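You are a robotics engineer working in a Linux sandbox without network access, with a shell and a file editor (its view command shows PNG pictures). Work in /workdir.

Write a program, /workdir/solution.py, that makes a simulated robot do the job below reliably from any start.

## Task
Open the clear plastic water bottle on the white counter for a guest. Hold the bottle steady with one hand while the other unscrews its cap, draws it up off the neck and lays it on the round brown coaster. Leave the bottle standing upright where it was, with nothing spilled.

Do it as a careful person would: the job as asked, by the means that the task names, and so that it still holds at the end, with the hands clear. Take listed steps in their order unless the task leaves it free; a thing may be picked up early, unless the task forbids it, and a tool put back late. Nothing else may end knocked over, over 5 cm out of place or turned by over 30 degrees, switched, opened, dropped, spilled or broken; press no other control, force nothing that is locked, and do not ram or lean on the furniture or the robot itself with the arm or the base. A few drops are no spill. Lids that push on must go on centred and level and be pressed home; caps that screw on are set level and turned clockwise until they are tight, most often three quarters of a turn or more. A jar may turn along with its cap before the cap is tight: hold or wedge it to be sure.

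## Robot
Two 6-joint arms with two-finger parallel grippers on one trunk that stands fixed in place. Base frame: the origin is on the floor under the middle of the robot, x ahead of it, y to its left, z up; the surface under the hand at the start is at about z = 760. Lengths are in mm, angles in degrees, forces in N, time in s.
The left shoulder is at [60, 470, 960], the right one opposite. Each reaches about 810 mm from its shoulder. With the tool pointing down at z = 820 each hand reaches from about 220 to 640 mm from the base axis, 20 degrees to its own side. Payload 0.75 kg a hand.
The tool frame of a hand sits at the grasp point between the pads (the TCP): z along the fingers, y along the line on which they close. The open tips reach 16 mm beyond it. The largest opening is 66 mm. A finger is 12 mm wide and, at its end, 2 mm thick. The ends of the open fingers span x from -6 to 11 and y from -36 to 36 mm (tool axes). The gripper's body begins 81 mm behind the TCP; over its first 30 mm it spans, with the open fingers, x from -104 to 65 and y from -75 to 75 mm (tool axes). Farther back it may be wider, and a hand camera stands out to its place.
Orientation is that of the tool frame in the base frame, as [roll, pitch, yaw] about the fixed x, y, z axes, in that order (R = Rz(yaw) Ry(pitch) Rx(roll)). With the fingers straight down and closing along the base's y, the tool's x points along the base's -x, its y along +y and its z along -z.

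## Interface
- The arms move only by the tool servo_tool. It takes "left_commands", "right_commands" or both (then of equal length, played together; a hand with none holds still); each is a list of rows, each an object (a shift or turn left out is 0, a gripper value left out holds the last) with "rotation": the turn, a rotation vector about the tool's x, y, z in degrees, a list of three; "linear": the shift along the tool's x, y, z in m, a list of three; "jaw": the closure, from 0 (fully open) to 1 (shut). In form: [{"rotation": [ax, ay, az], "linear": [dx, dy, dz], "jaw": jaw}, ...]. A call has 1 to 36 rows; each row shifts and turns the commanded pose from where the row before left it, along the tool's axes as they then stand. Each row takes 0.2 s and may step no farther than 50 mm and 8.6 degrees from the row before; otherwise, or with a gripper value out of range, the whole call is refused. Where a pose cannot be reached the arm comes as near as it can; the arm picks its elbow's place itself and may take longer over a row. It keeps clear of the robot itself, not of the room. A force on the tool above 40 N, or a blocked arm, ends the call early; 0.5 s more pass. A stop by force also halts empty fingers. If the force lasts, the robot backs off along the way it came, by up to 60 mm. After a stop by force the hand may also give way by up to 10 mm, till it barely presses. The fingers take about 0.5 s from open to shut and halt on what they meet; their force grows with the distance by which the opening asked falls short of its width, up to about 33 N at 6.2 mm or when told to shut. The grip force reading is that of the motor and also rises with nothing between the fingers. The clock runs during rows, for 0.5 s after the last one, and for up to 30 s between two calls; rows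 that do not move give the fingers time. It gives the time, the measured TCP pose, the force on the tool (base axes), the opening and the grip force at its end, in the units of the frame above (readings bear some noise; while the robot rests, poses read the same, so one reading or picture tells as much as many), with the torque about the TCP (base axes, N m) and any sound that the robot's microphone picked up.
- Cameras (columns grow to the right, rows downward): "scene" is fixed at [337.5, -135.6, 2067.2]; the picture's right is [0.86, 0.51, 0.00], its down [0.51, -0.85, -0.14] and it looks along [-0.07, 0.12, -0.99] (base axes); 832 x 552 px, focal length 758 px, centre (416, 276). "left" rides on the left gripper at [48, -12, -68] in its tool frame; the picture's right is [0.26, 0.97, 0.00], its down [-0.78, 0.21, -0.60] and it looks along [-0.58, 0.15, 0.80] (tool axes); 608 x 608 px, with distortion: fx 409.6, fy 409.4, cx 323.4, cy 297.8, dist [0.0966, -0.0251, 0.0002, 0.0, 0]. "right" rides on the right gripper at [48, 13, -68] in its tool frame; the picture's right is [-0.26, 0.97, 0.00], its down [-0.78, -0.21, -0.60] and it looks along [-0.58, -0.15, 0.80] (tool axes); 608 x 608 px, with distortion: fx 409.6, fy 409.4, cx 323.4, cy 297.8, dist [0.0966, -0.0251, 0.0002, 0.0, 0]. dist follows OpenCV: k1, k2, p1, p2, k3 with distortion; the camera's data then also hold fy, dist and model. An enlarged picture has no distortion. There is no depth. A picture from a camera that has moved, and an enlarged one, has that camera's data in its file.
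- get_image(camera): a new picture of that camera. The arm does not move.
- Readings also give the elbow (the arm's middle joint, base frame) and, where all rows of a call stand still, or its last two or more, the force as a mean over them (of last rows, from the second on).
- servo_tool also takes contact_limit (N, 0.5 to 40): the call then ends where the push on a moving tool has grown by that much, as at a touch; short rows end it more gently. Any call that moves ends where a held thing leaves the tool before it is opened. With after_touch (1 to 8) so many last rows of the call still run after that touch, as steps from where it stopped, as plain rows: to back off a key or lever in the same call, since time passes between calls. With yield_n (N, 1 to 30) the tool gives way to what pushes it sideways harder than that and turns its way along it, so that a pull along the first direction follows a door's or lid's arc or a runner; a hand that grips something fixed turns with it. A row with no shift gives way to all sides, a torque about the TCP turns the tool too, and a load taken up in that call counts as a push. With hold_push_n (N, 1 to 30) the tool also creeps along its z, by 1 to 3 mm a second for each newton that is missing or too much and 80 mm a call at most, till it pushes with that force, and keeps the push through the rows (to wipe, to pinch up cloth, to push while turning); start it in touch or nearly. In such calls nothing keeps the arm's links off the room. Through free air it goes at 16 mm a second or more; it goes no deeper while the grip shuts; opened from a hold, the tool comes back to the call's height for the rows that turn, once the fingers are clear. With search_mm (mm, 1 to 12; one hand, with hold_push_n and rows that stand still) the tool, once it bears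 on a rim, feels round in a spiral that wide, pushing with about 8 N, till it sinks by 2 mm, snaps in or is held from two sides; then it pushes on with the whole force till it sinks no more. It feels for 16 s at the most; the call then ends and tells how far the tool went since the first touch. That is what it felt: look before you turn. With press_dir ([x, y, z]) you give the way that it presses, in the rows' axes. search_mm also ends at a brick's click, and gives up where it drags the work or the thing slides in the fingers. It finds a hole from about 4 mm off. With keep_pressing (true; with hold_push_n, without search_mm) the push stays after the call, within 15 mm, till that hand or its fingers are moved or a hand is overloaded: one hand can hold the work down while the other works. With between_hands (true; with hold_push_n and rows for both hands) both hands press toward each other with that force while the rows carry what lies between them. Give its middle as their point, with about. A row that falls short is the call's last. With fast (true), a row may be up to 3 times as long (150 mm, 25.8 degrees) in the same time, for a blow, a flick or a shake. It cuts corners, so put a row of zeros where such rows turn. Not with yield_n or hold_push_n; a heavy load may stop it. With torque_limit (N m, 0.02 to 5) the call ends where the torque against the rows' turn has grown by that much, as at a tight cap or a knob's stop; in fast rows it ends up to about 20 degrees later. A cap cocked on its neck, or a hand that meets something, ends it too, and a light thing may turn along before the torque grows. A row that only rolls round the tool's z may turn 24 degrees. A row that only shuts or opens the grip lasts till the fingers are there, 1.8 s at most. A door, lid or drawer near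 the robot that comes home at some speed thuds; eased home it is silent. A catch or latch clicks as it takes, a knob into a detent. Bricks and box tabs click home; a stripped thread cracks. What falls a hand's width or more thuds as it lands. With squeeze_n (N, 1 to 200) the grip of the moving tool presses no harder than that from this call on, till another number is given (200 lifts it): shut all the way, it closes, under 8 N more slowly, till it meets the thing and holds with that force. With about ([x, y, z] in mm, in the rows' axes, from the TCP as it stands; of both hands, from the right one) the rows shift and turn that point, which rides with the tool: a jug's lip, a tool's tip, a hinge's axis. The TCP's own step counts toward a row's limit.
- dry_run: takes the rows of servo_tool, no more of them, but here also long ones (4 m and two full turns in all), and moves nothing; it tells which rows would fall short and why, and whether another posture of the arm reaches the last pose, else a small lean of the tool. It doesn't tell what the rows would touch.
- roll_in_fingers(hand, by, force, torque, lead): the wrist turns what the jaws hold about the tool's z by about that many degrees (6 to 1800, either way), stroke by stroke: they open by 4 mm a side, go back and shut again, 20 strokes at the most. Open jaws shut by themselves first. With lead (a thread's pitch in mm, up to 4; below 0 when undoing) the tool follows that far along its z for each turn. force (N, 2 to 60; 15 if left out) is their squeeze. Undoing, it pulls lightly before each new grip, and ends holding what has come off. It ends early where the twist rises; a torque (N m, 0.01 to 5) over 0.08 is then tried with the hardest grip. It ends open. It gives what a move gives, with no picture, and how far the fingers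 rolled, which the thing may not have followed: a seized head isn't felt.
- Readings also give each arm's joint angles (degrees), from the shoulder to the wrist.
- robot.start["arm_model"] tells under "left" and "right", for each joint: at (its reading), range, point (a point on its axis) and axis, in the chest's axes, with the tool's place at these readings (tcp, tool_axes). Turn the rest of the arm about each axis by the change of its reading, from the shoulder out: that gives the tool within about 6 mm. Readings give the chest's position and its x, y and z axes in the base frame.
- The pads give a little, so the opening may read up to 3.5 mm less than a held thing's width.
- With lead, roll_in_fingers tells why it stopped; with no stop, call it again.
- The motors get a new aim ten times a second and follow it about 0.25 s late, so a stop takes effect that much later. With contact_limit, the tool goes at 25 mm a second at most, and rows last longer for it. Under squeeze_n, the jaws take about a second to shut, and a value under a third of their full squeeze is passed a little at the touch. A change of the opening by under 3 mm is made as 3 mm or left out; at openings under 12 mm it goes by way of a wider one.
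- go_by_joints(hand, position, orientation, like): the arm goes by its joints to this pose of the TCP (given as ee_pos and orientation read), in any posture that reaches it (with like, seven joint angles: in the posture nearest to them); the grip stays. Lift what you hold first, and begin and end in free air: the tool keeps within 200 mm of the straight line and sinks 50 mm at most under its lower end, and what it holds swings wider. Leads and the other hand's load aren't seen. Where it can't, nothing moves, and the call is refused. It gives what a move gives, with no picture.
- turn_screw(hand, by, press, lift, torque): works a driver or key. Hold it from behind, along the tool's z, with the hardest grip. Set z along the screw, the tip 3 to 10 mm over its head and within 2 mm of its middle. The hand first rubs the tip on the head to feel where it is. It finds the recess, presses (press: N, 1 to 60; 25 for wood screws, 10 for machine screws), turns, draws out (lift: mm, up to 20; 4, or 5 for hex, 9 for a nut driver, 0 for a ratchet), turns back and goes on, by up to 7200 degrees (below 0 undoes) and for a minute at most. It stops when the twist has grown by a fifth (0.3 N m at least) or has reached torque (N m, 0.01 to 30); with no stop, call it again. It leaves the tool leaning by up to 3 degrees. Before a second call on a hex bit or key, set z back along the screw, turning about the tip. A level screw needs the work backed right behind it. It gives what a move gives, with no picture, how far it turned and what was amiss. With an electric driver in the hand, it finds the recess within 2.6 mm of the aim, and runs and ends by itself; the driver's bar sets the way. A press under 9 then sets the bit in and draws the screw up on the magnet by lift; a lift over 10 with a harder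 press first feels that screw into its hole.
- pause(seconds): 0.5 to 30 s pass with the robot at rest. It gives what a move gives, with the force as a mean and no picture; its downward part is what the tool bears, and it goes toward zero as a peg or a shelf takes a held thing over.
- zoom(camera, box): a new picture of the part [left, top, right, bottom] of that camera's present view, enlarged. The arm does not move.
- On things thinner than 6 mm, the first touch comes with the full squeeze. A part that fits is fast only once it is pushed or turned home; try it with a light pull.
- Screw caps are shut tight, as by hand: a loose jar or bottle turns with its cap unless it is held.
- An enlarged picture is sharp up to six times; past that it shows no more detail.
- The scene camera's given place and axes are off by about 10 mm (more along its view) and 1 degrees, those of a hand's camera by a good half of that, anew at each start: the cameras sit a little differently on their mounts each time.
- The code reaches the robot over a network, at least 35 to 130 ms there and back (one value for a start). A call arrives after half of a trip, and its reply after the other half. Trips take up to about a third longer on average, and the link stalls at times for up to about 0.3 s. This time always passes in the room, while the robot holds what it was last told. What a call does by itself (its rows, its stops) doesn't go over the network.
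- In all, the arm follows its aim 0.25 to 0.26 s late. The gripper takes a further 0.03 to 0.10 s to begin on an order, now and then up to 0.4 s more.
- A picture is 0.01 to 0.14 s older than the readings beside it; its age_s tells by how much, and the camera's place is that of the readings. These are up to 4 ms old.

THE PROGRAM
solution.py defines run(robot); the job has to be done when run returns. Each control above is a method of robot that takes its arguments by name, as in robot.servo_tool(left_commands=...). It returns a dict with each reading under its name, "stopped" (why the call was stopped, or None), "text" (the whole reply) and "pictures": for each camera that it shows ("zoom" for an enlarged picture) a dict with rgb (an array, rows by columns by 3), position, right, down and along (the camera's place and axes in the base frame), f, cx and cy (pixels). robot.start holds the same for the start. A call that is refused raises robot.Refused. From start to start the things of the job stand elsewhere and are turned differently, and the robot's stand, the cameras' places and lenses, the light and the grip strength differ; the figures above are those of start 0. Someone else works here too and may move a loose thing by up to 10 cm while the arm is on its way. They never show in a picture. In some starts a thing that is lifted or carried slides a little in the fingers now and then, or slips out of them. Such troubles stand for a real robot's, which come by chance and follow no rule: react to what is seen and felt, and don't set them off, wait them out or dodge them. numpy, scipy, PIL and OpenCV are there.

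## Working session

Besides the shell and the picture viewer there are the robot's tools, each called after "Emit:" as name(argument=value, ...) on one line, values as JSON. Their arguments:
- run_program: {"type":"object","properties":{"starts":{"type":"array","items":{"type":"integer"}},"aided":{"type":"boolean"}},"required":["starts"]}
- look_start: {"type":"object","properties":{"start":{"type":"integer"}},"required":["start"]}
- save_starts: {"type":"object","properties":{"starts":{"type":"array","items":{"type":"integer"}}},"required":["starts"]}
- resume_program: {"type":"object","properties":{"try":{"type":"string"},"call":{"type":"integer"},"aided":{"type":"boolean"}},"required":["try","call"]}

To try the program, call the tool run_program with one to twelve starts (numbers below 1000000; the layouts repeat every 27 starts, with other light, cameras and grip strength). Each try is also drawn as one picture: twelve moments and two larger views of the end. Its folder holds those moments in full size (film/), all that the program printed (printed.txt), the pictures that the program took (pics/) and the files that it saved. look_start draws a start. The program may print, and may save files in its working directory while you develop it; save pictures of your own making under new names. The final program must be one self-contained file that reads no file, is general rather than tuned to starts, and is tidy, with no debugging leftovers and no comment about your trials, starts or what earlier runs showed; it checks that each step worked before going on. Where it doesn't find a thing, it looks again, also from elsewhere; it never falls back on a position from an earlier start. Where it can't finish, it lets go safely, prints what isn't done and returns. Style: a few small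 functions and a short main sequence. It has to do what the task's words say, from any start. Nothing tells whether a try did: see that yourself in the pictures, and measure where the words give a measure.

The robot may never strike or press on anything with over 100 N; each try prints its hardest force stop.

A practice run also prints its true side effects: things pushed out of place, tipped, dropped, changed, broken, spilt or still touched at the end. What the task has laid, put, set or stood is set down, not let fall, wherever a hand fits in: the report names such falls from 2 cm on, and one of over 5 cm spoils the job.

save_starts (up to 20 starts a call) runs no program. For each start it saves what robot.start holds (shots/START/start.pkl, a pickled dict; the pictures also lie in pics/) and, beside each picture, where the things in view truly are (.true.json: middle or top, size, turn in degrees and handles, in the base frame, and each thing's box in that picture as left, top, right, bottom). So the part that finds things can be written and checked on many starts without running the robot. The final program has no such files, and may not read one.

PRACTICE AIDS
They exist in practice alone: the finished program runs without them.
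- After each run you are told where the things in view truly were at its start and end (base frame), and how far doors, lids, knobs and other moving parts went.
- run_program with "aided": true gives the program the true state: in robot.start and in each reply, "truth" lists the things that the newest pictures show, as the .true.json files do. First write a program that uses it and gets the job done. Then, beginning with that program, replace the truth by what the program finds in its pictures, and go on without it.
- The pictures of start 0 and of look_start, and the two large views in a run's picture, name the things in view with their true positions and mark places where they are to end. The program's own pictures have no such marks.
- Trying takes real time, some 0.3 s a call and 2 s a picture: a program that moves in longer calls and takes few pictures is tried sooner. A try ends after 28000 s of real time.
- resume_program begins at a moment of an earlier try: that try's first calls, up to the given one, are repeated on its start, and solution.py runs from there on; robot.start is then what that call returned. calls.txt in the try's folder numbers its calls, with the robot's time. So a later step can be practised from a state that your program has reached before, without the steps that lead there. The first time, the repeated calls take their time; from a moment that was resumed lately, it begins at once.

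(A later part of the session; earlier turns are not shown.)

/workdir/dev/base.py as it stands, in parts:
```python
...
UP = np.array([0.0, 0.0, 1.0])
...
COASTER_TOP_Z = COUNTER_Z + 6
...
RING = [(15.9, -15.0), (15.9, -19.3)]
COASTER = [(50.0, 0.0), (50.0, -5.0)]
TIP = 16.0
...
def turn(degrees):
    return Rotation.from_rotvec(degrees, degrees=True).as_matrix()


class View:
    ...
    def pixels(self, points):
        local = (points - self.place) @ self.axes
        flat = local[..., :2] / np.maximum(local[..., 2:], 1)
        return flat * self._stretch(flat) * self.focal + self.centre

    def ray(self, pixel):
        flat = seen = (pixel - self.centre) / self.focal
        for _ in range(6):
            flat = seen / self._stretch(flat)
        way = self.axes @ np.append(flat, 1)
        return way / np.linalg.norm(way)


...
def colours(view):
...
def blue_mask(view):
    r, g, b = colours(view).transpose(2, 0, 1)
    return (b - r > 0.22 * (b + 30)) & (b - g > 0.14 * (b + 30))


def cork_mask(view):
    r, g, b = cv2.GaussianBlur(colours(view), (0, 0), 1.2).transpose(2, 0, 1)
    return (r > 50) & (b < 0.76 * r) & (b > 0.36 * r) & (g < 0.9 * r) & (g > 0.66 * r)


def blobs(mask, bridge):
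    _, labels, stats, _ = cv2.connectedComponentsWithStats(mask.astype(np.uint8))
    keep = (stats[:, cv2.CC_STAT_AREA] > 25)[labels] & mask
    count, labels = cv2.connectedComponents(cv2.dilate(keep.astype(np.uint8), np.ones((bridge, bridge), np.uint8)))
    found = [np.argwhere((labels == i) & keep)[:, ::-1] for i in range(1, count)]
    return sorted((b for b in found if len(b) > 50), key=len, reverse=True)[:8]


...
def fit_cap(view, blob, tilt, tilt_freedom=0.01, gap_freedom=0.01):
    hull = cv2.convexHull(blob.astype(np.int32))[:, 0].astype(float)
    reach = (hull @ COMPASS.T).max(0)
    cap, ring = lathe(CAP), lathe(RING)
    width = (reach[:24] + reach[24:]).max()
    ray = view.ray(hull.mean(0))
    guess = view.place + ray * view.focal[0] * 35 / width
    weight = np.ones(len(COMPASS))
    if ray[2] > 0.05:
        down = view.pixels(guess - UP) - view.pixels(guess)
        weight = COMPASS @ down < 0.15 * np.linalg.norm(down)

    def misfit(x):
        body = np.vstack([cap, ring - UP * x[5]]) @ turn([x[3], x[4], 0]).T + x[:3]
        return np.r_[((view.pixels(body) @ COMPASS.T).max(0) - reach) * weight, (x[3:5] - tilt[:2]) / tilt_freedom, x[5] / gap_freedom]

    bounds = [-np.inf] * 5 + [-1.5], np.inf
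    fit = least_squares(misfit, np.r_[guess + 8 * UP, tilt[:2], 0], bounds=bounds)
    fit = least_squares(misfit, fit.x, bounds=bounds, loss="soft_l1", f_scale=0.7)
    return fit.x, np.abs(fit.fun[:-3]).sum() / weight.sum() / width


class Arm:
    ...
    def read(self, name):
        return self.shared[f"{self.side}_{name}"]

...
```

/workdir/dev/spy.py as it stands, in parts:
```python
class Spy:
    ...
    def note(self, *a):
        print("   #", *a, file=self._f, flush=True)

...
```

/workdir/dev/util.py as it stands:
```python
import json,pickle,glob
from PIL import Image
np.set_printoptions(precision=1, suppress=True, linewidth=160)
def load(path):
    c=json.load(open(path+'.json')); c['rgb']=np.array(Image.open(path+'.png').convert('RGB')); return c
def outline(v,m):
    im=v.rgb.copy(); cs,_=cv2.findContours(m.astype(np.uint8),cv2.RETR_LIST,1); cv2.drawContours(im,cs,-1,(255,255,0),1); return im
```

```bash
cd /workdir; cat > /tmp/t2.py <<'E'
exec(open('dev/base.py').read()); exec(open('dev/util.py').read())
T=pickle.load(open('dev/truth.pkl','rb'))
class Rb: pass
for s in range(40):
    st=pickle.load(open(f'shots/{s}/start.pkl','rb')); r=Rb(); r.start=st
    top=T[s]['cap']+[0,0,6.3]; o=f'{s:2d} '
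    for cam in ('scene','left','right'):
        v=View(st['pictures'][cam])
        if cam!='scene':
            a=Arm(r,cam,dict(st)); p,R=a.pose; v=View(v.picture,p+R@a.eye[0],R@a.eye[1])
        fs=[(fit_cap(v,b,np.zeros(3),3),b) for b in blobs(blue_mask(v),3 if cam=='scene' else 15)]
        if not fs: o+=f'| {cam[0]} none'+' '*40; continue
        (x,e),b=min(fs,key=lambda f:np.linalg.norm(f[1].mean(0)-v.pixels(top)))
        ray=(x[:3]-v.place); pl=v.place+ray*(976-v.place[2])/ray[2]
        o+=f'| {cam[0]} n{len(fs)} {len(b):5d} {str((x[:3]-top).round().astype(int)):16s} pl{str((pl-top)[:2].round().astype(int)):10s} e{e:.3f} '
    print(o)
E
python /tmp/t2.py
```

```text
 0 | s n1   365 [ -2  22 -67]    pl[-1 11]    e0.007 | l none                                        | r n1   280 [  61   12 -290] pl[-37 -69]  e0.072 
 1 | s n2  1064 [-11  34 -38]    pl[ 9 -7]    e0.004 | l none                                        | r n2   282 [ 305  113 -200] pl[ 5 -9]    e0.100 
 2 | s n1   621 [  2  20 -62]    pl[8 5]      e0.005 | l n1   882 [  35  -25 -235] pl[-28 106]  e0.094 | r n1    74 [  451   551 -1503] pl[-64 -91]  e0.105 
 3 | s n1   583 [-13  -3 -36]    pl[-16  -6]  e0.005 | l none                                        | r n1   159 [ 175   39 -542] pl[-64 -45]  e0.086 
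 4 | s n1   700 [ 14  15 -45]    pl[10  3]    e0.005 | l n2  1830 [ 16 -17  -2]    pl[ 13 -16]  e0.006 | r n2  1530 [ 12   4 -18]    pl[-19  -5]  e0.004 
 5 | s n1   909 [-18  -8 -10]    pl[-17  -7]  e0.005 | l none                                        | r none                                        
 6 | s n2   796 [ 17  12 -22]    pl[2 1]      e0.006 | l n1  6292 [ 10  -2 -12]    pl[5 5]      e0.007 | r none                                        
 7 | s n1   832 [ -1 -11 -21]    pl[ 1 -8]    e0.005 | l n1   364 [  50  -50 -271] pl[-83  63]  e0.061 | r none                                        
 8 | s n2   836 [ 27 -17 -21]    pl[12 -3]    e0.005 | l n2  1592 [  65  -79 -168] pl[-1 23]    e0.093 | r n1   142 [ 208  191 -931] pl[-65 -77]  e0.057 
 9 | s n1   408 [-21  -7 -65]    pl[ -3 -12]  e0.007 | l n1  1082 [  61  -60 -121] pl[-17  10]  e0.071 | r n2    92 [ 331  292 -689] pl[-28   3]  e0.104 
10 | s n1   791 [-23  15 -57]    pl[-14   7]  e0.007 | l none                                        | r n2  1153 [ 35  58 -64]    pl[-11  25]  e0.065 
11 | s n1   643 [-13  14 -42]    pl[-12   9]  e0.005 | l n2  3567 [ 15 -13 -24]    pl[ 2 -1]    e0.043 | r n1  1911 [ 36  25 -63]    pl[-4 -6]    e0.053 
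12 | s n2   662 [ 19  46 -50]    pl[0 5]      e0.009 | l n1   156 [ 154 -203 -643] pl[-69  63]  e0.096 | r n1   308 [  -3    9 -179] pl[-78 -34]  e0.088 
13 | s n1   682 [ 37  -4 -68]    pl[ 8 -2]    e0.007 | l n1  2802 [ 33   5 -42]    pl[15 30]    e0.029 | r none                                        
14 | s n1   431 [ 26   7 -61]    pl[ 10 -13]  e0.004 | l n1   158 [ 219 -134 -686] pl[-72  80]  e0.054 | r none                                        
15 | s n2   908 [-16 -43 -36]    pl[-14  -9]  e0.007 | l none                                        | r none                                        
16 | s n2   265 [ 40 107 -63]    pl[-1 -8]    e0.012 | l n1   224 [  44  -34 -270] pl[-63  40]  e0.093 | r n1   346 [  13   33 -238] pl[-92 -45]  e0.086 
17 | s n3   377 [ 58 -17 -31]    pl[11 -2]    e0.008 | l n2  1843 [  47  -89 -190] pl[ 5 15]    e0.054 | r none                                        
18 | s n3   337 [ -16  129 -106] pl[-16 -15]  e0.022 | l none                                        | r n1   742 [ -33   -8 -121] pl[-100  -63] e0.059 
19 | s n3   970 [ 21  10 -17]    pl[ 6 16]    e0.005 | l n2  3471 [ 17 -25 -37]    pl[-2 -4]    e0.034 | r none                                        
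20 | s n2  1180 [  9 -17   1]    pl[ 10 -18]  e0.004 | l n1   548 [-50  39 -85]    pl[-94  59]  e0.078 | r none                                        
21 | s n3   312 [  77  -32 -104] pl[-12   8]  e0.006 | l none                                        | r none                                        
22 | s n1   136 [ 133  357 -218] pl[13 11]    e0.017 | l none                                        | r n1   458 [  31   48 -185] pl[-67 -47]  e0.061 
23 | s n1   867 [-23  18 -41]    pl[-16   6]  e0.007 | l n1   202 [ 250 -143 -679] pl[-83  85]  e0.051 | r n1   223 [ 230   45 -223] pl[ 10 -11]  e0.108 
24 | s n2   156 [ 61  16 -38]    pl[17 16]    e0.007 | l n1  2273 [ 22   7 -22]    pl[-8 18]    e0.014 | r none                                        
25 | s n1   840 [ 19 -11 -13]    pl[ 21 -10]  e0.007 | l n1    54 [  460  -340 -1258] pl[-85  30]  e0.103 | r n1    90 [ 278  142 -940] pl[-79 -28]  e0.073 
26 | s n3   851 [  4 -32  -3]    pl[  2 -18]  e0.006 | l none                                        | r n1   266 [  -2   26 -251] pl[-100  -51] e0.089 
27 | s n1   691 [-18  31 -32]    pl[-12  25]  e0.006 | l n1   968 [ 35  -2 -44]    pl[ 9 11]    e0.037 | r n2   113 [ 333  280 -671] pl[-3 -9]    e0.102 
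28 | s n6   355 [-55 124 -96]    pl[-20  11]  e0.013 | l n1   922 [ 60 -10 -59]    pl[-4  9]    e0.061 | r none                                        
29 | s n1   302 [  9   7 -39]    pl[0 2]      e0.007 | l n1   434 [  44  -53 -316] pl[-21  94]  e0.100 | r none                                        
30 | s n1   425 [-15  24 -66]    pl[-11   8]  e0.009 | l n1   127 [ 338 -249 -925] pl[-54  68]  e0.089 | r n1   154 [ 188   47 -596] pl[-62 -41]  e0.085 
31 | s n3   157 [  35  210 -221] pl[-27 -33]  e0.012 | l none                                        | r n2  1465 [ 16   8 -23]    pl[-23  -5]  e0.004 
32 | s n3   987 [-6  9 -1]       pl[-4 12]    e0.008 | l n1   123 [ 246  -48 -638] pl[-104   70] e0.098 | r none                                        
33 | s n3   363 [ 49  53 -44]    pl[ 5 14]    e0.007 | l n1    66 [  467  -671 -1141] pl[ 2 32]    e0.137 | r none                                        
34 | s n1   784 [-15  21 -23]    pl[-15  18]  e0.005 | l n1   257 [ 115 -112 -441] pl[-80  59]  e0.052 | r n1    92 [ 444  313 -678] pl[-17  -4]  e0.094 
35 | s n3  1150 [-1 13 10]       pl[  3 -11]  e0.006 | l n1   218 [  14   15 -241] pl[-57  63]  e0.089 | r n2  1729 [ 47  29 -96]    pl[ -9 -20]  e0.036 
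36 | s n1   975 [ 18   2 -11]    pl[20  3]    e0.004 | l n1    53 [  469  -348 -1492] pl[-60  81]  e0.110 | r n2   158 [ 191  199 -463] pl[-29   4]  e0.099 
37 | s n2   236 [-36 -81 -67]    pl[-1 -1]    e0.014 | l none                                        | r n1   334 [  48   61 -310] pl[-86 -39]  e0.089 
38 | s n1   675 [-14  -3 -28]    pl[-12  -5]  e0.004 | l n2  5542 [11 -4 -6]       pl[ 8 -1]    e0.004 | r n1    96 [ 162  180 -949] pl[-22 -89]  e0.090 
39 | s n2   386 [-17  73 -71]    pl[-5 -4]    e0.007 | l n2   667 [ 102   -8 -108] pl[-3 23]    e0.089 | r n1   623 [ -19  -10 -141] pl[-65 -78]  e0.076 
```

```bash
cd /workdir; cat > /tmp/t3.py <<'E'
exec(open('dev/base.py').read()); exec(open('dev/util.py').read())
T=pickle.load(open('dev/truth.pkl','rb'))
W=np.zeros((5*2*160,8*200,3),np.uint8)
for s in range(40):
    st=pickle.load(open(f'shots/{s}/start.pkl','rb'))
    v=View(st['pictures']['scene'])
    top=T[s]['cap']+[0,0,6.3]; o=f'{s:2d} '
    for b in blobs(blue_mask(v),3):
        x,e=fit_cap(v,b,np.zeros(3),3); ray=(x[:3]-v.place); k=(976-v.place[2])/ray[2]; pl=v.place+ray*k
        good=np.linalg.norm(pl-top)<50
        if not good and 100<pl[0]<900 and abs(pl[1])<600: print(s,'false',len(b),pl,f'k{k:.2f} e{e:.3f}')
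    m=cork_mask(v); im=outline(v,m)
    u,w=v.pixels(T[s]['coaster']).astype(int); r=int(130*v.focal[0]/np.linalg.norm(T[s]['coaster']-v.place))
    for j,I in enumerate((v.rgb,im)):
        c=cv2.getRectSubPix(I,(int(r*2.5),2*r),(int(u),int(w)))
        W[(s//8*2+j)*160:(s//8*2+j+1)*160,s%8*200:s%8*200+200]=cv2.resize(c,(200,160))
Image.fromarray(W).save('/tmp/a.png')
E
python /tmp/t3.py
```

```text
1 false 309 [ 534.4 -131.2  976. ] k0.75 e0.079
6 false 267 [ 216.1 -104.5  976. ] k0.89 e0.068
8 false 349 [263.8  83.6 976. ] k1.00 e0.065
12 false 175 [357.2 -83.6 976. ] k0.94 e0.066
15 false 362 [442.1 102.5 976. ] k0.83 e0.068
16 false 122 [ 329.9 -156.8  976. ] k0.80 e0.065
17 false 264 [151.2 235.5 976. ] k1.09 e0.062
18 false 138 [ 472.2 -268.6  976. ] k0.83 e0.067
19 false 338 [290.7 204.2 976. ] k1.00 e0.062
20 false 462 [380.3 115.4 976. ] k0.89 e0.062
21 false 116 [188.7 184.5 976. ] k1.00 e0.069
26 false 766 [396.7 269.7 976. ] k0.72 e0.065
28 false 129 [ 491.2 -143.6  976. ] k0.78 e0.069
32 false 785 [546.4 140.6 976. ] k0.89 e0.055
33 false 187 [ 183.8 -130.7  976. ] k1.00 e0.066
35 false 821 [296.1 224.7 976. ] k0.90 e0.064
39 false 93 [ 412.5 -138.5  976. ] k0.73 e0.071
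```

View /tmp/a.png

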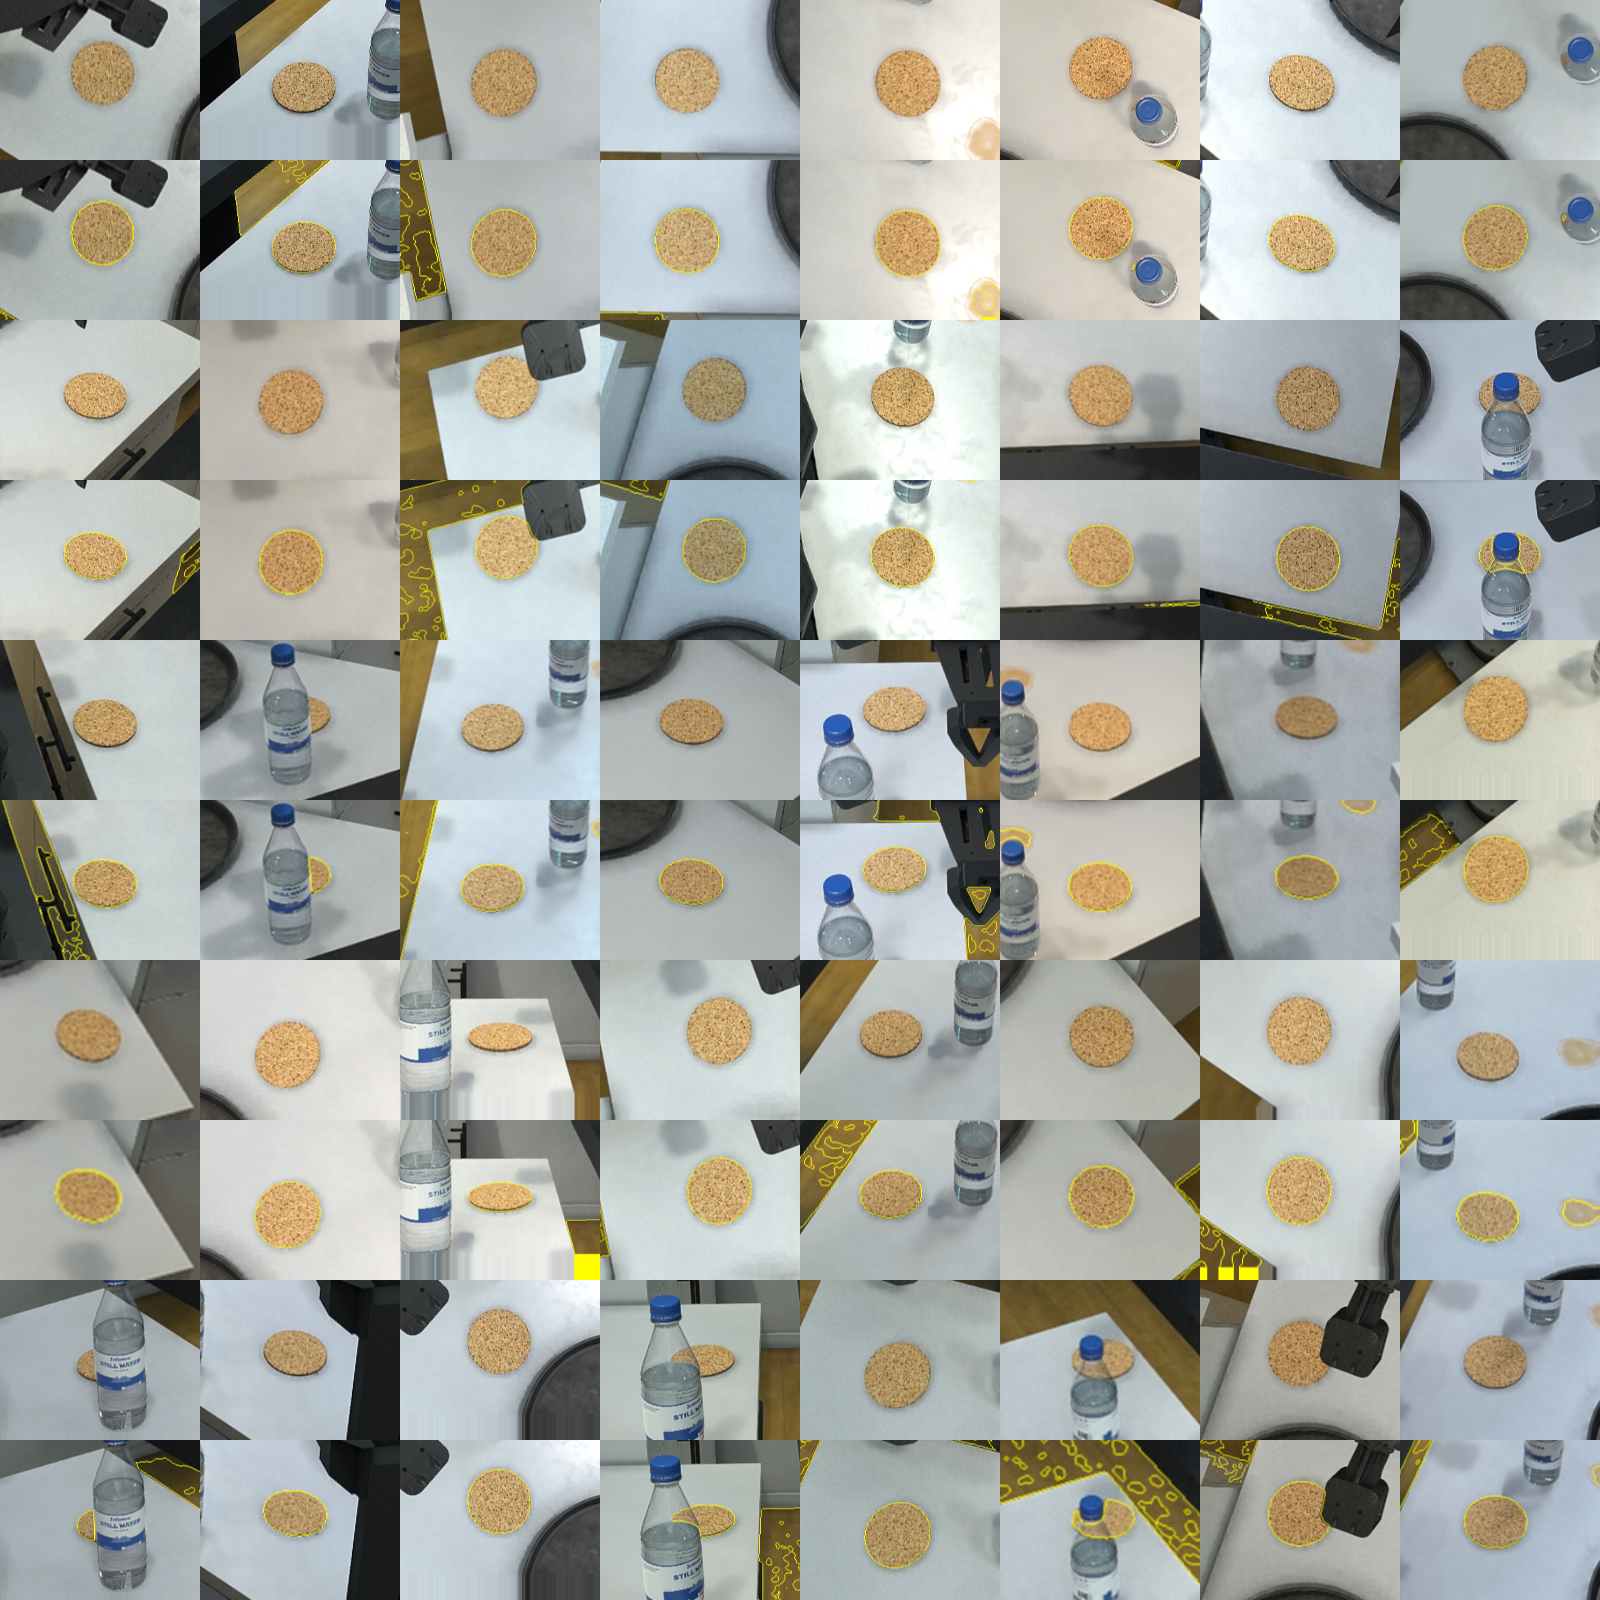

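```bash
cd /workdir; cat > dev/coaster.py <<'E'


def surface_masks(view):
    r, g, b = cv2.GaussianBlur(colours(view), (0, 0), 1.2).transpose(2, 0, 1)
    cork = (r > 50) & (b < 0.76 * r) & (b > 0.36 * r) & (g < 0.9 * r) & (g > 0.66 * r)
    plain = (r > 75) & (b > 0.82 * r) & (b < 1.25 * r)
    return cork, plain


def fit_coaster(view):
    cork, plain = surface_masks(view)
    grid = np.stack(np.meshgrid(np.arange(150, 800, 4.0), np.arange(-520, 520, 4.0), [COASTER_TOP_Z]), -1)[:, :, 0]
    plan = cv2.remap(cork.astype(np.float32) - plain, view.pixels(grid).astype(np.float32), None, cv2.INTER_LINEAR)
    radius = 4 * np.hypot(*np.mgrid[-17:18, -17:18])
    pattern = (radius < 46) / 415 - 0.7 * ((radius > 54) & (radius < 68)) / 335
    match = cv2.filter2D(plan, -1, pattern, borderType=cv2.BORDER_CONSTANT)
    guess = grid.reshape(-1, 3)[match.argmax()]
    edge = cork & (cv2.dilate((~cork).astype(np.uint8), np.ones((2, 2))) > 0) & (cv2.dilate(plain.astype(np.uint8), np.ones((7, 7))) > 0)
    rays = view.ray(np.argwhere(edge)[:, ::-1].astype(float))

    def on_plane(x):
        axes = turn([x[3], x[4], 0])
        eye, ways = (view.place - x[:3]) @ axes, rays @ axes
        return (eye - ways * eye[2] / np.minimum(ways[:, 2:], -0.01))[:, :2]

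    def misfit(x):
        return np.r_[np.linalg.norm(on_plane(x), axis=1) - COASTER_RADIUS, (x[2] - COASTER_TOP_Z) / 15 * weight, x[3:] / 4 * weight]

    x = np.r_[guess, 0, 0]
    rays = rays[np.linalg.norm(on_plane(x), axis=1) < 80]
    weight = np.sqrt(len(rays) / 100)
    if len(rays) < 20:
        return x, 0, 0
    for scale in (5, 1.5):
        x = least_squares(misfit, x, loss="cauchy", f_scale=scale).x
    rim = on_plane(x)[np.abs(misfit(x)[:-3]) < 2.5]
    return x, len(np.unique(np.arctan2(*rim.T) // np.radians(10))) / 36, match.max()
E
python - <<'E'
import re
s=open('/workdir/dev/base.py').read()
s=s.replace("""        way = self.axes @ np.append(flat, 1)
        return way / np.linalg.norm(way)""","""        way = flat @ self.axes.T[:2] + self.axes[:, 2]
        return way / np.linalg.norm(way, axis=-1, keepdims=True)""")
s=s.replace("COASTER = [(50.0, 0.0), (50.0, -5.0)]","COASTER_RADIUS = 50.0")
open('/workdir/dev/base.py','w').write(s)
E
cat > /tmp/t4.py <<'E'
exec(open('dev/base.py').read()); exec(open('dev/util.py').read()); exec(open('dev/coaster.py').read())
import time
T=pickle.load(open('dev/truth.pkl','rb'))
class Rb: pass
for s in range(40):
    st=pickle.load(open(f'shots/{s}/start.pkl','rb')); r=Rb(); r.start=st
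    top=T[s]['coaster']+[0,0,3]; o=f'{s:2d} '
    for cam in ('scene','left','right'):
        v=View(st['pictures'][cam])
        if cam!='scene':
            a=Arm(r,cam,dict(st)); p,R=a.pose; v=View(v.picture,p+R@a.eye[0],R@a.eye[1])
        t=time.time(); x,c,m=fit_coaster(v)
        o+=f'| {cam[0]} {str((x-np.r_[top,0,0]).round().astype(int)):27s} c{c:.2f} m{m:.2f} '
    print(o)
print(time.time()-t)
E
python /tmp/t4.py
```

```text
 0 | s [ -1  12 -20  -2   1]       c0.72 m1.67 | l [183 288 -46   3  20]       c0.58 m0.51 | r [ 18 -18   4  -3  -3]       c0.72 m1.66 
 1 | s [  5   3 -16   0   0]       c0.72 m1.67 | l [-5 -3  2 -2  2]            c0.78 m1.67 | r [ 7 10 -2  2 -1]            c0.72 m1.67 
 2 | s [  5   2 -12   0   0]       c0.75 m1.67 | l [-79 584 383   0   0]       c0.03 m0.57 | r [  4   2 -16  -1   3]       c0.61 m1.22 
 3 | s [-17  -7 -25   0   2]       c0.72 m1.67 | l [ 287  294 -184   -2    9]  c0.58 m0.51 | r [-198  -15    0    0    0]  c0.00 m0.00 
 4 | s [12  2 -5 -1  0]            c0.75 m1.67 | l [-416  297  360    0    0]  c0.03 m0.87 | r [-14   5 -19   1   1]       c0.72 m1.66 
 5 | s [-18  -8  -2   0   0]       c0.72 m1.67 | l [ -8  14 -10  -1   3]       c0.22 m0.60 | r [ 2 15 -1  2 -1]            c0.75 m1.67 
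 6 | s [-5 -5  3  1 -1]            c0.75 m1.67 | l [-253  230  370    0    0]  c0.03 m0.86 | r [15  4 -1  0 -3]            c0.69 m1.64 
 7 | s [  0 -10  -9   0   0]       c0.75 m1.67 | l [-245  307  384    0    0]  c0.03 m0.48 | r [15 -5 -3 -2 -2]            c0.72 m1.66 
 8 | s [15 -7 -6 -1 -2]            c0.75 m1.67 | l [-29 377 390   0   0]       c0.03 m0.56 | r [ 22 -20   5  -4  -1]       c0.75 m1.66 
 9 | s [ -2 -15 -12   2   2]       c0.72 m1.67 | l [-128  358  390    0    0]  c0.03 m0.39 | r [-4  8 -8  0  2]            c0.72 m1.67 
10 | s [-25  11 -31   5   1]       c0.69 m1.58 | l [255 359   6   3  22]       c0.47 m0.50 | r [-11  35  -6   4   1]       c0.75 m1.63 
11 | s [-17   9 -35   0   1]       c0.75 m1.67 | l [-242  465  387    0    0]  c0.03 m0.51 | r [-240   36    0    0    0]  c0.00 m0.00 
12 | s [  8  12 -16   1  -1]       c0.72 m1.67 | l [-28 300 382 -61 -56]       c0.14 m0.51 | r [14  5 -2 -1 -2]            c0.72 m1.67 
13 | s [ 11  -4 -11   0   0]       c0.72 m1.67 | l [ 17 367 456   0   0]       c0.03 m0.76 | r [24 23 -4  2 -2]            c0.72 m1.66 
14 | s [  6 -12  -7   0   2]       c0.75 m1.67 | l [396 617   0   0   0]       c0.00 m0.00 | r [  80 -203    0    0    0]  c0.00 m0.00 
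15 | s [ -17 -102  -84   14    6]  c0.61 m1.08 | l [-112  327  381    0    0]  c0.03 m0.71 | r [ -9   8 -11   2   0]       c0.72 m1.67 
16 | s [ 7 -5 -4  1  0]            c0.75 m1.62 | l [ -1 399 427   0   0]       c0.03 m0.59 | r [ 4  4 -1  0  0]            c0.78 m1.60 
17 | s [-1048   355   794     0     0] c0.03 m0.80 | l [ 1  6 -1  0  0]            c0.78 m1.63 | r [ 144 -604    0    0    0]  c0.00 m0.00 
18 | s [-12  -4 -16   1   0]       c0.72 m1.67 | l [13 14 -5  1 -1]            c0.67 m1.46 | r [-20  16   4   3   3]       c0.36 m1.26 
19 | s [ 4 16  2 -1 -1]            c0.75 m1.66 | l [157 519  27   0 -16]       c0.17 m0.83 | r [ -78 -280    0    0    0]  c0.00 m0.00 
20 | s [ 10 -15   9  -3   0]       c0.69 m1.65 | l [-150  447    0    0    0]  c0.00 m0.00 | r [19 22 -3  1 -2]            c0.75 m1.67 
21 | s [ -3   2 -13   0  -1]       c0.75 m1.67 | l [149 378 172 -50 -17]       c0.36 m0.85 | r [  -4 -441    0    0    0]  c0.00 m0.00 
22 | s [ 17  17 -13   3  -1]       c0.75 m1.65 | l [ 75 417 216  -1  -1]       c0.11 m0.83 | r [19 30  5  2 -5]            c0.75 m1.67 
23 | s [-18   6  -2  -1   4]       c0.75 m1.67 | l [-90 440   0   0   0]       c0.00 m0.00 | r [11  2  0 -1 -2]            c0.75 m1.67 
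24 | s [14 15 -1  0 -1]            c0.72 m1.65 | l [314 708   0   0   0]       c0.00 m0.00 | r [28 -5  1 -4 -3]            c0.64 m1.42 
25 | s [27 -9 -7  0 -1]            c0.75 m1.67 | l [-271  334    0    0    0]  c0.00 m0.00 | r [ 2  4 -4  1 -1]            c0.72 m1.67 
26 | s [ 0  0  3 -3  0]            c0.75 m1.54 | l [208 263   2   1  24]       c0.44 m0.46 | r [-11  -5  -3   0   3]       c0.75 m1.67 
27 | s [ -7  31 -12   2   0]       c0.75 m1.67 | l [23 16 -7  0  0]            c0.36 m1.01 | r [ 15 -16   5  -3  -3]       c0.75 m1.65 
28 | s [-21  13  -7   1   1]       c0.72 m1.66 | l [-8 -6  4 -2  2]            c0.75 m1.64 | r [ 8  9 -1  1  0]            c0.50 m1.44 
29 | s [ 2 -3  5 -1  0]            c0.75 m1.66 | l [128 622 146 -45 -31]       c0.33 m0.82 | r [ -66 -230    0    0    0]  c0.00 m0.00 
30 | s [ -8   9 -25   1   1]       c0.72 m1.67 | l [-175  466  379    0    0]  c0.03 m0.60 | r [35 -1  5 -1 -6]            c0.44 m1.17 
31 | s [-18   4 -42   1   1]       c0.72 m1.66 | l [-340  347  348    0    0]  c0.06 m0.81 | r [-13   7 -24   2   1]       c0.69 m1.66 
32 | s [288 634 429   0   0]       c0.03 m0.87 | l [-10  13  -8   0   3]       c0.42 m1.10 | r [ 1 13 -3  2 -1]            c0.72 m1.67 
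33 | s [ 5 13  1  1 -1]            c0.75 m1.65 | l [168 208   4   6  16]       c0.47 m0.61 | r [15  8 -1  0 -3]            c0.69 m1.67 
34 | s [-18  21 -25   0   0]       c0.72 m1.67 | l [-249  303  397    0    0]  c0.03 m0.49 | r [14 -6 -3 -1 -2]            c0.69 m1.67 
35 | s [-3 -6 -3  1  2]            c0.56 m1.41 | l [-66 382 411   0   0]       c0.03 m0.57 | r [ 23 -24   7  -4  -2]       c0.75 m1.66 
36 | s [23  5  5  1 -1]            c0.69 m1.67 | l [-97 319 403   0   0]       c0.03 m0.45 | r [-7 11 -7  0  2]            c0.72 m1.67 
37 | s [235 502 -42  -7   3]       c0.50 m1.24 | l [258 363   3   3  21]       c0.47 m0.50 | r [-11  35  -7   4   1]       c0.72 m1.60 
38 | s [ -8  -8 -22   1  -2]       c0.67 m1.50 | l [-199  430  385    0    0]  c0.03 m0.59 | r [ 25 -14   8  -3  -4]       c0.58 m1.53 
39 | s [-7 -1 -8  1  1]            c0.72 m1.67 | l [15  9 -3 -1  0]            c0.75 m1.56 | r [11  2 -2  0 -2]            c0.69 m1.66 
0.021411895751953125
```

```bash
cd /workdir; sed -n 44,60p runs/008_start15/calls.txt | cut -c1-150; cat > dev/e5.py <<'E'


def run(robot):
    robot = Spy(robot); note = robot.note
    r = robot.start
    R = Rotation.from_euler("xyz", r['right_orientation'], degrees=True).as_matrix()
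    note(r['right_ee_pos'], r['left_ee_pos'], r['right_opening'])
    up = (R.T @ UP).tolist()
    def show(r): note('L', r['left_ee_pos'], r['left_wrist_force'])
    show(robot.servo_tool(right_commands=[{}] * 10, hold_push_n=2, press_dir=up))
    show(robot.pause(seconds=1))
    robot.get_image(camera='right')
    show(robot.servo_tool(right_commands=[{}] * 10, hold_push_n=4, press_dir=up))
    show(robot.servo_tool(right_commands=[{'jaw': 0}, {}]))
    print(open('log.txt').read())
E
cat dev/base.py dev/spy.py dev/e5.py > solution.py
```

```text
44 58.9 s servo_tool
45 63.8 s servo_tool
46 63.9 s get_image
47 65.2 s servo_tool
48 66.3 s servo_tool
49 69.5 s servo_tool
50 70.9 s servo_tool
51 71.0 s get_image
52 72.8 s servo_tool
53 77.6 s servo_tool
54 77.7 s get_image
55 79.0 s servo_tool
56 80.0 s servo_tool
57 83.2 s servo_tool
58 84.6 s servo_tool
59 84.8 s get_image
60 86.6 s servo_tool
```

Emit:
resume_program(try="runs/008_start15", call=45, aided=true)

```text
start 15: the program ran to its end; ended at 72 s after 5 calls; force stops 0; side effects: spare water is still touched; picture: runs/010_start15/film.png
truly, at the start (base frame, mm): water bottle middle [452.0, -6.0, 866.0], turned -144.0 degrees; coaster middle [438.0, -180.0, 763.0], turned 40.0 degrees; lid middle [452.0, -6.0, 970.0], turned -144.0 degrees; used clear glass middle [600.0, 180.0, 819.0], turned 0.0 degrees; amber glass middle [590.0, 320.0, 821.0], turned 20.0 degrees
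truly, at the end (base frame, mm): water bottle middle [447.0, -10.0, 867.0], turned -143.0 degrees; coaster middle [438.0, -180.0, 763.0], turned 40.0 degrees; lid middle [452.0, -12.0, 973.0], turned 87.0 degrees; used clear glass middle [600.0, 180.0, 819.0], turned 0.0 degrees; round tray middle [730.0, -200.0, 772.0], turned 0.0 degrees; amber glass middle [590.0, 320.0, 821.0], turned 20.0 degrees; paper plate middle [760.0, 260.0, 768.0], turned 0.0 degrees
truly, parts that move: top right drawer unit drawer slides from 0 (shut) to 455 (open) mm: 0 at the start, 0 to 0 on the way, 0 at the end; second right drawer unit drawer slides from 0 (shut) to 455 (open) mm: 0 at the start, 0 to 0 on the way, 0 at the end
   # [455.7, -13.4, 996.5] [434.9, -13.8, 939.0] 30.4
1 servo rx10 hold_push_n=2 t=66 p=[456.1 -13.4 996.8] F=[-16  -9  -8] Tz=-0.11 o=30.4 g=34.0 | w [448 -10 867] y-143 t2 | l [452 -11 973] y87 t2 
   # L [434.9, -13.9, 939.3] [0.0, -0.9, 4.0]
2 pause seconds=1 | w [448 -10 867] y-143 t2 | l [452 -11 973] y87 t2 
   # L [435.0, -13.9, 939.3] [0.5, -1.2, 3.1]
3 get_i right | w [448 -10 867] y-143 t2 | l [452 -11 973] y87 t2 
4 servo rx10 hold_push_n=4 t=71 p=[456.4 -14.4 997.4] F=[-24 -15 -14] Tz=-0.27 o=30.7 g=32.7 | w [447 -10 868] y-143 t3 | l [452 -12 974] y87 t3 
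   # L [434.3, -14.7, 939.7] [0.1, -1.9, 5.2]
5 servo rx2 jaw=0.00 t=72 p=[ 458.1  -13.1 1003.7] F=[-9 -6 -7] Tz=-0.24 o=65.5 g=0.1 | w [447 -10 867] y-143 t3 | l [452 -12 973] y87 t3 
   # L [434.4, -14.6, 939.5] [-0.5, -1.1, 3.7]
```

Emit:
resume_program(try="runs/008_start15", call=53, aided=true)

```text
start 15: the program ran to its end; ended at 86 s after 5 calls; force stops 0; side effects: spare water is still touched; picture: runs/011_start15/film.png
truly, at the start (base frame, mm): water bottle middle [452.0, -6.0, 866.0], turned -144.0 degrees; coaster middle [438.0, -180.0, 763.0], turned 40.0 degrees; lid middle [452.0, -6.0, 970.0], turned -144.0 degrees; used clear glass middle [600.0, 180.0, 819.0], turned 0.0 degrees; amber glass middle [590.0, 320.0, 821.0], turned 20.0 degrees
truly, at the end (base frame, mm): water bottle middle [448.0, -11.0, 867.0], turned -143.0 degrees; coaster middle [435.0, -181.0, 763.0], turned 38.0 degrees; lid middle [502.0, -186.0, 767.0], turned 42.0 degrees; used clear glass middle [600.0, 180.0, 819.0], turned 0.0 degrees; round tray middle [730.0, -200.0, 772.0], turned 0.0 degrees; amber glass middle [590.0, 320.0, 821.0], turned 20.0 degrees; paper plate middle [760.0, 260.0, 768.0], turned 0.0 degrees
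   # [455.9, -14.7, 1001.7] [433.3, -15.0, 939.2] 30.7
1 servo rx10 hold_push_n=2 t=80 p=[ 456.4  -14.6 1023.1] F=[-14 -10  -5] Tz=-0.18 o=30.7 g=33.9 | w [447 -11 867] y-143 t1 | l [ 453  -12 1001] y163 t2 
   # L [433.4, -14.9, 939.2] [-1.3, -0.2, 4.1]
2 pause seconds=1 | w [448 -11 867] y-143 t1 | l [ 453  -12 1001] y163 t2 
   # L [433.5, -14.8, 939.2] [-0.9, -0.5, 3.3]
3 get_i right | w [448 -11 867] y-143 t1 | l [ 453  -12 1001] y163 t2 
4 servo rx10 hold_push_n=4 t=85 p=[ 456.6  -14.7 1056.1] F=[-21 -16  -9] Tz=-0.23 o=30.7 g=33.1 | w [448 -11 867] y-143 t1 | l [ 454  -12 1034] y162 t2 
   # L [433.6, -14.7, 939.2] [-2.0, -1.5, 2.7]
5 servo rx2 jaw=0.00 t=86 p=[ 457.5  -14.6 1056.9] F=[-20 -15  -8] Tz=-0.21 o=65.5 g=0.0 | w [448 -11 867] y-143 t1 | l [ 503 -185  768] y47 t175  heard: thud
   # L [433.6, -14.7, 939.2] [-1.1, -0.4, 2.5]
```

```bash
cd /workdir; cat > /tmp/t5.py <<'E'
exec(open('dev/base.py').read()); exec(open('dev/util.py').read())
for f in sorted(glob.glob('runs/008_start15/pics/*[tf]t.png'))+sorted(glob.glob('runs/008_start15/pics/*right.png')):
    if '000_' in f: continue
    v=View(load(f[:-4])); b=blobs(blue_mask(v),31)[0]
    t=np.array([5,1.3]) if 'right' in f else np.array([-2.7,-.5])
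    o=f[-13:-4]
    x0=None
    for tf,gf in((.01,30),(1,1),(3,3),(10,10)):
        x,e=fit_cap(v,b,t,tf,gf)
        if x0 is None: x0=x.copy(); x0[3:]=0
        o+=f' | {x-x0} {e:.3f}'
    print(o)
E
python /tmp/t5.py | head -24
```

```text
/004_left | [ 0.   0.   0.  -2.7 -0.5 -1.5] 0.002 | [ 0.2 -0.4  0.2 -3.  -0.5 -0.4] 0.003 | [ 0.1 -0.   0.2 -3.5 -0.5 -1.5] 0.002 | [ 0.1 -0.1  0.3 -4.  -0.7 -1.5] 0.002
/006_left | [ 0.   0.   0.  -2.7 -0.5  3.3] 0.004 | [-0.5  0.7 -1.1 -2.4 -0.2  0.5] 0.004 | [-0.3  0.3 -0.9 -0.9  0.4  1.7] 0.003 | [-0.2  0.1 -0.9 -0.2  0.8  2. ] 0.003
/008_left | [ 0.   0.   0.  -2.7 -0.5  3.8] 0.003 | [-0.4  0.4 -1.3 -2.1 -0.2  1.1] 0.004 | [-0.  -0.  -0.9 -0.   1.4  1.9] 0.003 | [ 0.1 -0.2 -0.8  1.3  2.4  1.8] 0.003
012_right | [ 0.   0.   0.   5.   1.3 -0.2] 0.003 | [-0.  -0.1 -0.   5.4  1.1 -0.2] 0.003 | [-0.6 -0.3  0.2  5.8  0.4 -0.5] 0.003 | [-1.3 -0.4  0.3  6.1 -0.5 -0.9] 0.003
014_right | [ 0.   0.   0.   5.   1.3 -0. ] 0.003 | [-0.2 -0.1  0.   5.3  0.9 -0.2] 0.003 | [-0.7 -0.2  0.   5.6  0.  -0.5] 0.003 | [-1.  -0.3  0.1  5.8 -0.5 -0.7] 0.003
017_right | [0.  0.  0.  5.  1.3 0.2] 0.004 | [ 0.2 -0.1 -0.   5.9  2.   0.2] 0.003 | [ 0.4 -0.  -0.   5.9  2.2  0.3] 0.003 | [ 0.4 -0.  -0.   5.9  2.3  0.3] 0.003
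019_right | [ 0.   0.   0.   5.   1.3 -0.5] 0.006 | [ 0.5  0.5 -0.   5.   2.5 -0.2] 0.006 | [ 0.6  0.6 -0.1  4.8  2.9 -0. ] 0.006 | [ 0.7  0.7 -0.1  4.5  3.1  0. ] 0.006
021_right | [ 0.   0.   0.   5.   1.3 -0.1] 0.008 | [ 0.4 -0.7  0.   5.   3.8 -0.4] 0.006 | [ 0.5 -0.9  0.   5.1  4.2 -0.5] 0.006 | [ 0.5 -0.9  0.   5.1  4.3 -0.5] 0.006
025_right | [ 0.   0.   0.   5.   1.3 -0.3] 0.002 | [ 0.4 -0.  -0.   5.4  2.1 -0. ] 0.002 | [ 0.7  0.  -0.   5.4  2.8  0.2] 0.002 | [ 0.8  0.  -0.   5.4  2.9  0.3] 0.002
027_right | [ 0.   0.   0.   5.   1.3 -0.2] 0.003 | [ 0.2 -0.1 -0.   5.6  1.7 -0.1] 0.003 | [ 0.3 -0.1 -0.   5.7  2.  -0. ] 0.003 | [ 0.4 -0.1 -0.   5.7  2.2  0. ] 0.003
031_right | [0.  0.  0.  5.  1.3 1. ] 0.007 | [ 0.6 -0.5  0.   5.   3.9  0.7] 0.005 | [ 0.6 -0.4  0.   4.9  4.   0.8] 0.005 | [ 0.6 -0.4  0.   4.8  4.1  0.8] 0.005
037_right | [0.  0.  0.  5.  1.3 0.2] 0.003 | [ 0.4 -0.1 -0.   5.7  2.3  0.4] 0.002 | [ 0.8 -0.  -0.   5.6  3.   0.7] 0.002 | [ 0.9 -0.  -0.   5.6  3.2  0.8] 0.002
039_right | [0.  0.  0.  5.  1.3 0.3] 0.003 | [ 0.2 -0.1  0.   5.6  2.   0.5] 0.003 | [ 0.7 -0.  -0.   5.5  2.9  0.8] 0.003 | [ 0.8 -0.  -0.   5.5  3.1  0.8] 0.003
043_right | [0.  0.  0.  5.  1.3 1.6] 0.008 | [ 0.5 -0.3 -0.1  5.3  3.9  1.4] 0.006 | [ 0.5 -0.1 -0.1  5.4  4.1  1.5] 0.006 | [ 0.6 -0.1 -0.1  5.4  4.2  1.5] 0.006
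049_right | [0.  0.  0.  5.  1.3 1.2] 0.003 | [ 0.1 -0.1 -0.   5.5  1.6  1.2] 0.003 | [ 0.4 -0.1 -0.   5.5  2.3  1.4] 0.003 | [ 0.6 -0.  -0.   5.5  2.5  1.5] 0.003
051_right | [0.  0.  0.  5.  1.3 1.3] 0.003 | [ 0.  -0.2 -0.   5.8  1.5  1.3] 0.003 | [ 0.3 -0.1 -0.   5.8  2.   1.5] 0.002 | [ 0.4 -0.1 -0.   5.8  2.1  1.5] 0.002
055_right | [0.  0.  0.  5.  1.3 2.2] 0.007 | [ 0.4 -0.2 -0.1  5.5  3.3  2.1] 0.006 | [ 0.4 -0.2 -0.1  6.   3.5  2. ] 0.006 | [ 0.4 -0.2 -0.2  6.1  3.6  2. ] 0.006
062_right | [0.  0.  0.  5.  1.3 2.1] 0.003 | [ 0.2 -0.1 -0.   5.4  1.9  2.2] 0.002 | [ 0.6  0.  -0.   5.3  2.7  2.5] 0.002 | [ 0.7  0.  -0.   5.3  2.9  2.6] 0.002
066_right | [0.  0.  0.  5.  1.3 6.5] 0.018 | [ 2.2  2.8 -1.5 10.   9.5  8.2] 0.011 | [ 2.2  2.3 -1.5 11.5  9.6  8.2] 0.011 | [ 2.2  1.8 -1.5 12.6  9.6  8.1] 0.011
072_right | [0.  0.  0.  5.  1.3 2.5] 0.003 | [ 0.1 -0.1  0.   5.4  1.7  2.5] 0.003 | [ 0.4 -0.  -0.   5.3  2.2  2.7] 0.002 | [ 0.5 -0.  -0.   5.3  2.4  2.8] 0.002
074_right | [0.  0.  0.  5.  1.3 2.7] 0.003 | [-0.  -0.1  0.   5.4  1.5  2.7] 0.003 | [ 0.3 -0.  -0.   5.4  2.1  2.9] 0.003 | [ 0.4 -0.  -0.   5.3  2.3  3. ] 0.003
078_right | [0.  0.  0.  5.  1.3 8.3] 0.010 | [ 0.8 -0.2 -0.   5.7  4.3  8.3] 0.009 | [ 0.9 -1.1 -0.   7.7  4.8  7.9] 0.009 | [ 1.  -1.3 -0.1  8.7  5.1  7.9] 0.009
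085_right | [0.  0.  0.  5.  1.3 3. ] 0.004 | [-0.2 -0.1  0.   5.4  1.2  2.9] 0.004 | [-0.1 -0.1  0.   5.4  1.3  2.9] 0.004 | [-0.  -0.1  0.   5.4  1.4  3. ] 0.004
089_right | [ 0.   0.   0.   5.   1.3 11. ] 0.007 | [ 0.7 -0.2  0.   5.3  3.5 11. ] 0.006 | [ 0.8 -0.3 -0.   5.9  3.6 11. ] 0.006 | [ 0.8 -0.3 -0.   6.   3.6 11. ] 0.006
```

```bash
cd /workdir; sed 's/reach = (hull @ COMPASS.T).max(0)$/reach = (hull @ COMPASS.T).max(0) + 0.5/' dev/base.py > /tmp/b2.py; cat > /tmp/t6.py <<'E'
exec(open('/tmp/b2.py').read()); exec(open('dev/util.py').read())
T=pickle.load(open('dev/truth.pkl','rb'))
o=''
for s in range(40):
    st=pickle.load(open(f'shots/{s}/start.pkl','rb'))
    v=View(st['pictures']['scene'])
    top=T[s]['cap']+[0,0,6.3]
    b=min(blobs(blue_mask(v),3),key=lambda b:np.linalg.norm(b.mean(0)-v.pixels(top)))
    x,e=fit_cap(v,b,np.zeros(3),1.5,3); o+=f'{s}: w{np.ptp(b[:,0])} dz{x[2]-top[2]:.0f} g{x[5]:.0f} e{e:.3f}; '
print(o)
E
python /tmp/t6.py
```

```text
0: w21 dz-16 g-1 e0.007; 1: w35 dz-26 g0 e0.004; 2: w28 dz-27 g-1 e0.005; 3: w27 dz-8 g-1 e0.007; 4: w29 dz-15 g-1 e0.005; 5: w33 dz3 g-1 e0.007; 6: w29 dz-2 g-0 e0.006; 7: w31 dz-1 g-1 e0.005; 8: w30 dz-8 g1 e0.005; 9: w21 dz-15 g-1 e0.007; 10: w31 dz-37 g-1 e0.007; 11: w28 dz-22 g-1 e0.007; 12: w27 dz-30 g0 e0.009; 13: w26 dz-43 g0 e0.006; 14: w28 dz-29 g0 e0.004; 15: w29 dz-36 g3 e0.003; 16: w17 dz-40 g1 e0.011; 17: w20 dz-14 g1 e0.008; 18: w20 dz-63 g-1 e0.021; 19: w32 dz-8 g1 e0.004; 20: w36 dz9 g1 e0.003; 21: w18 dz-53 g-0 e0.006; 22: w13 dz-128 g-1 e0.014; 23: w32 dz-14 g-1 e0.007; 24: w13 dz-2 g0 e0.006; 25: w31 dz9 g-1 e0.007; 26: w34 dz-1 g1 e0.005; 27: w28 dz-8 g-1 e0.008; 28: w20 dz-51 g-1 e0.013; 29: w24 dz0 g-1 e0.007; 30: w22 dz-27 g-1 e0.008; 31: w12 dz-144 g1 e0.011; 32: w35 dz2 g1 e0.008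; 33: w19 dz-17 g1 e0.007; 34: w31 dz-13 g-1 e0.007; 35: w38 dz13 g1 e0.005; 36: w33 dz10 g-0 e0.004; 37: w15 dz-45 g3 e0.011; 38: w28 dz0 g-0 e0.005; 39: w20 dz-38 g0 e0.007; 
```

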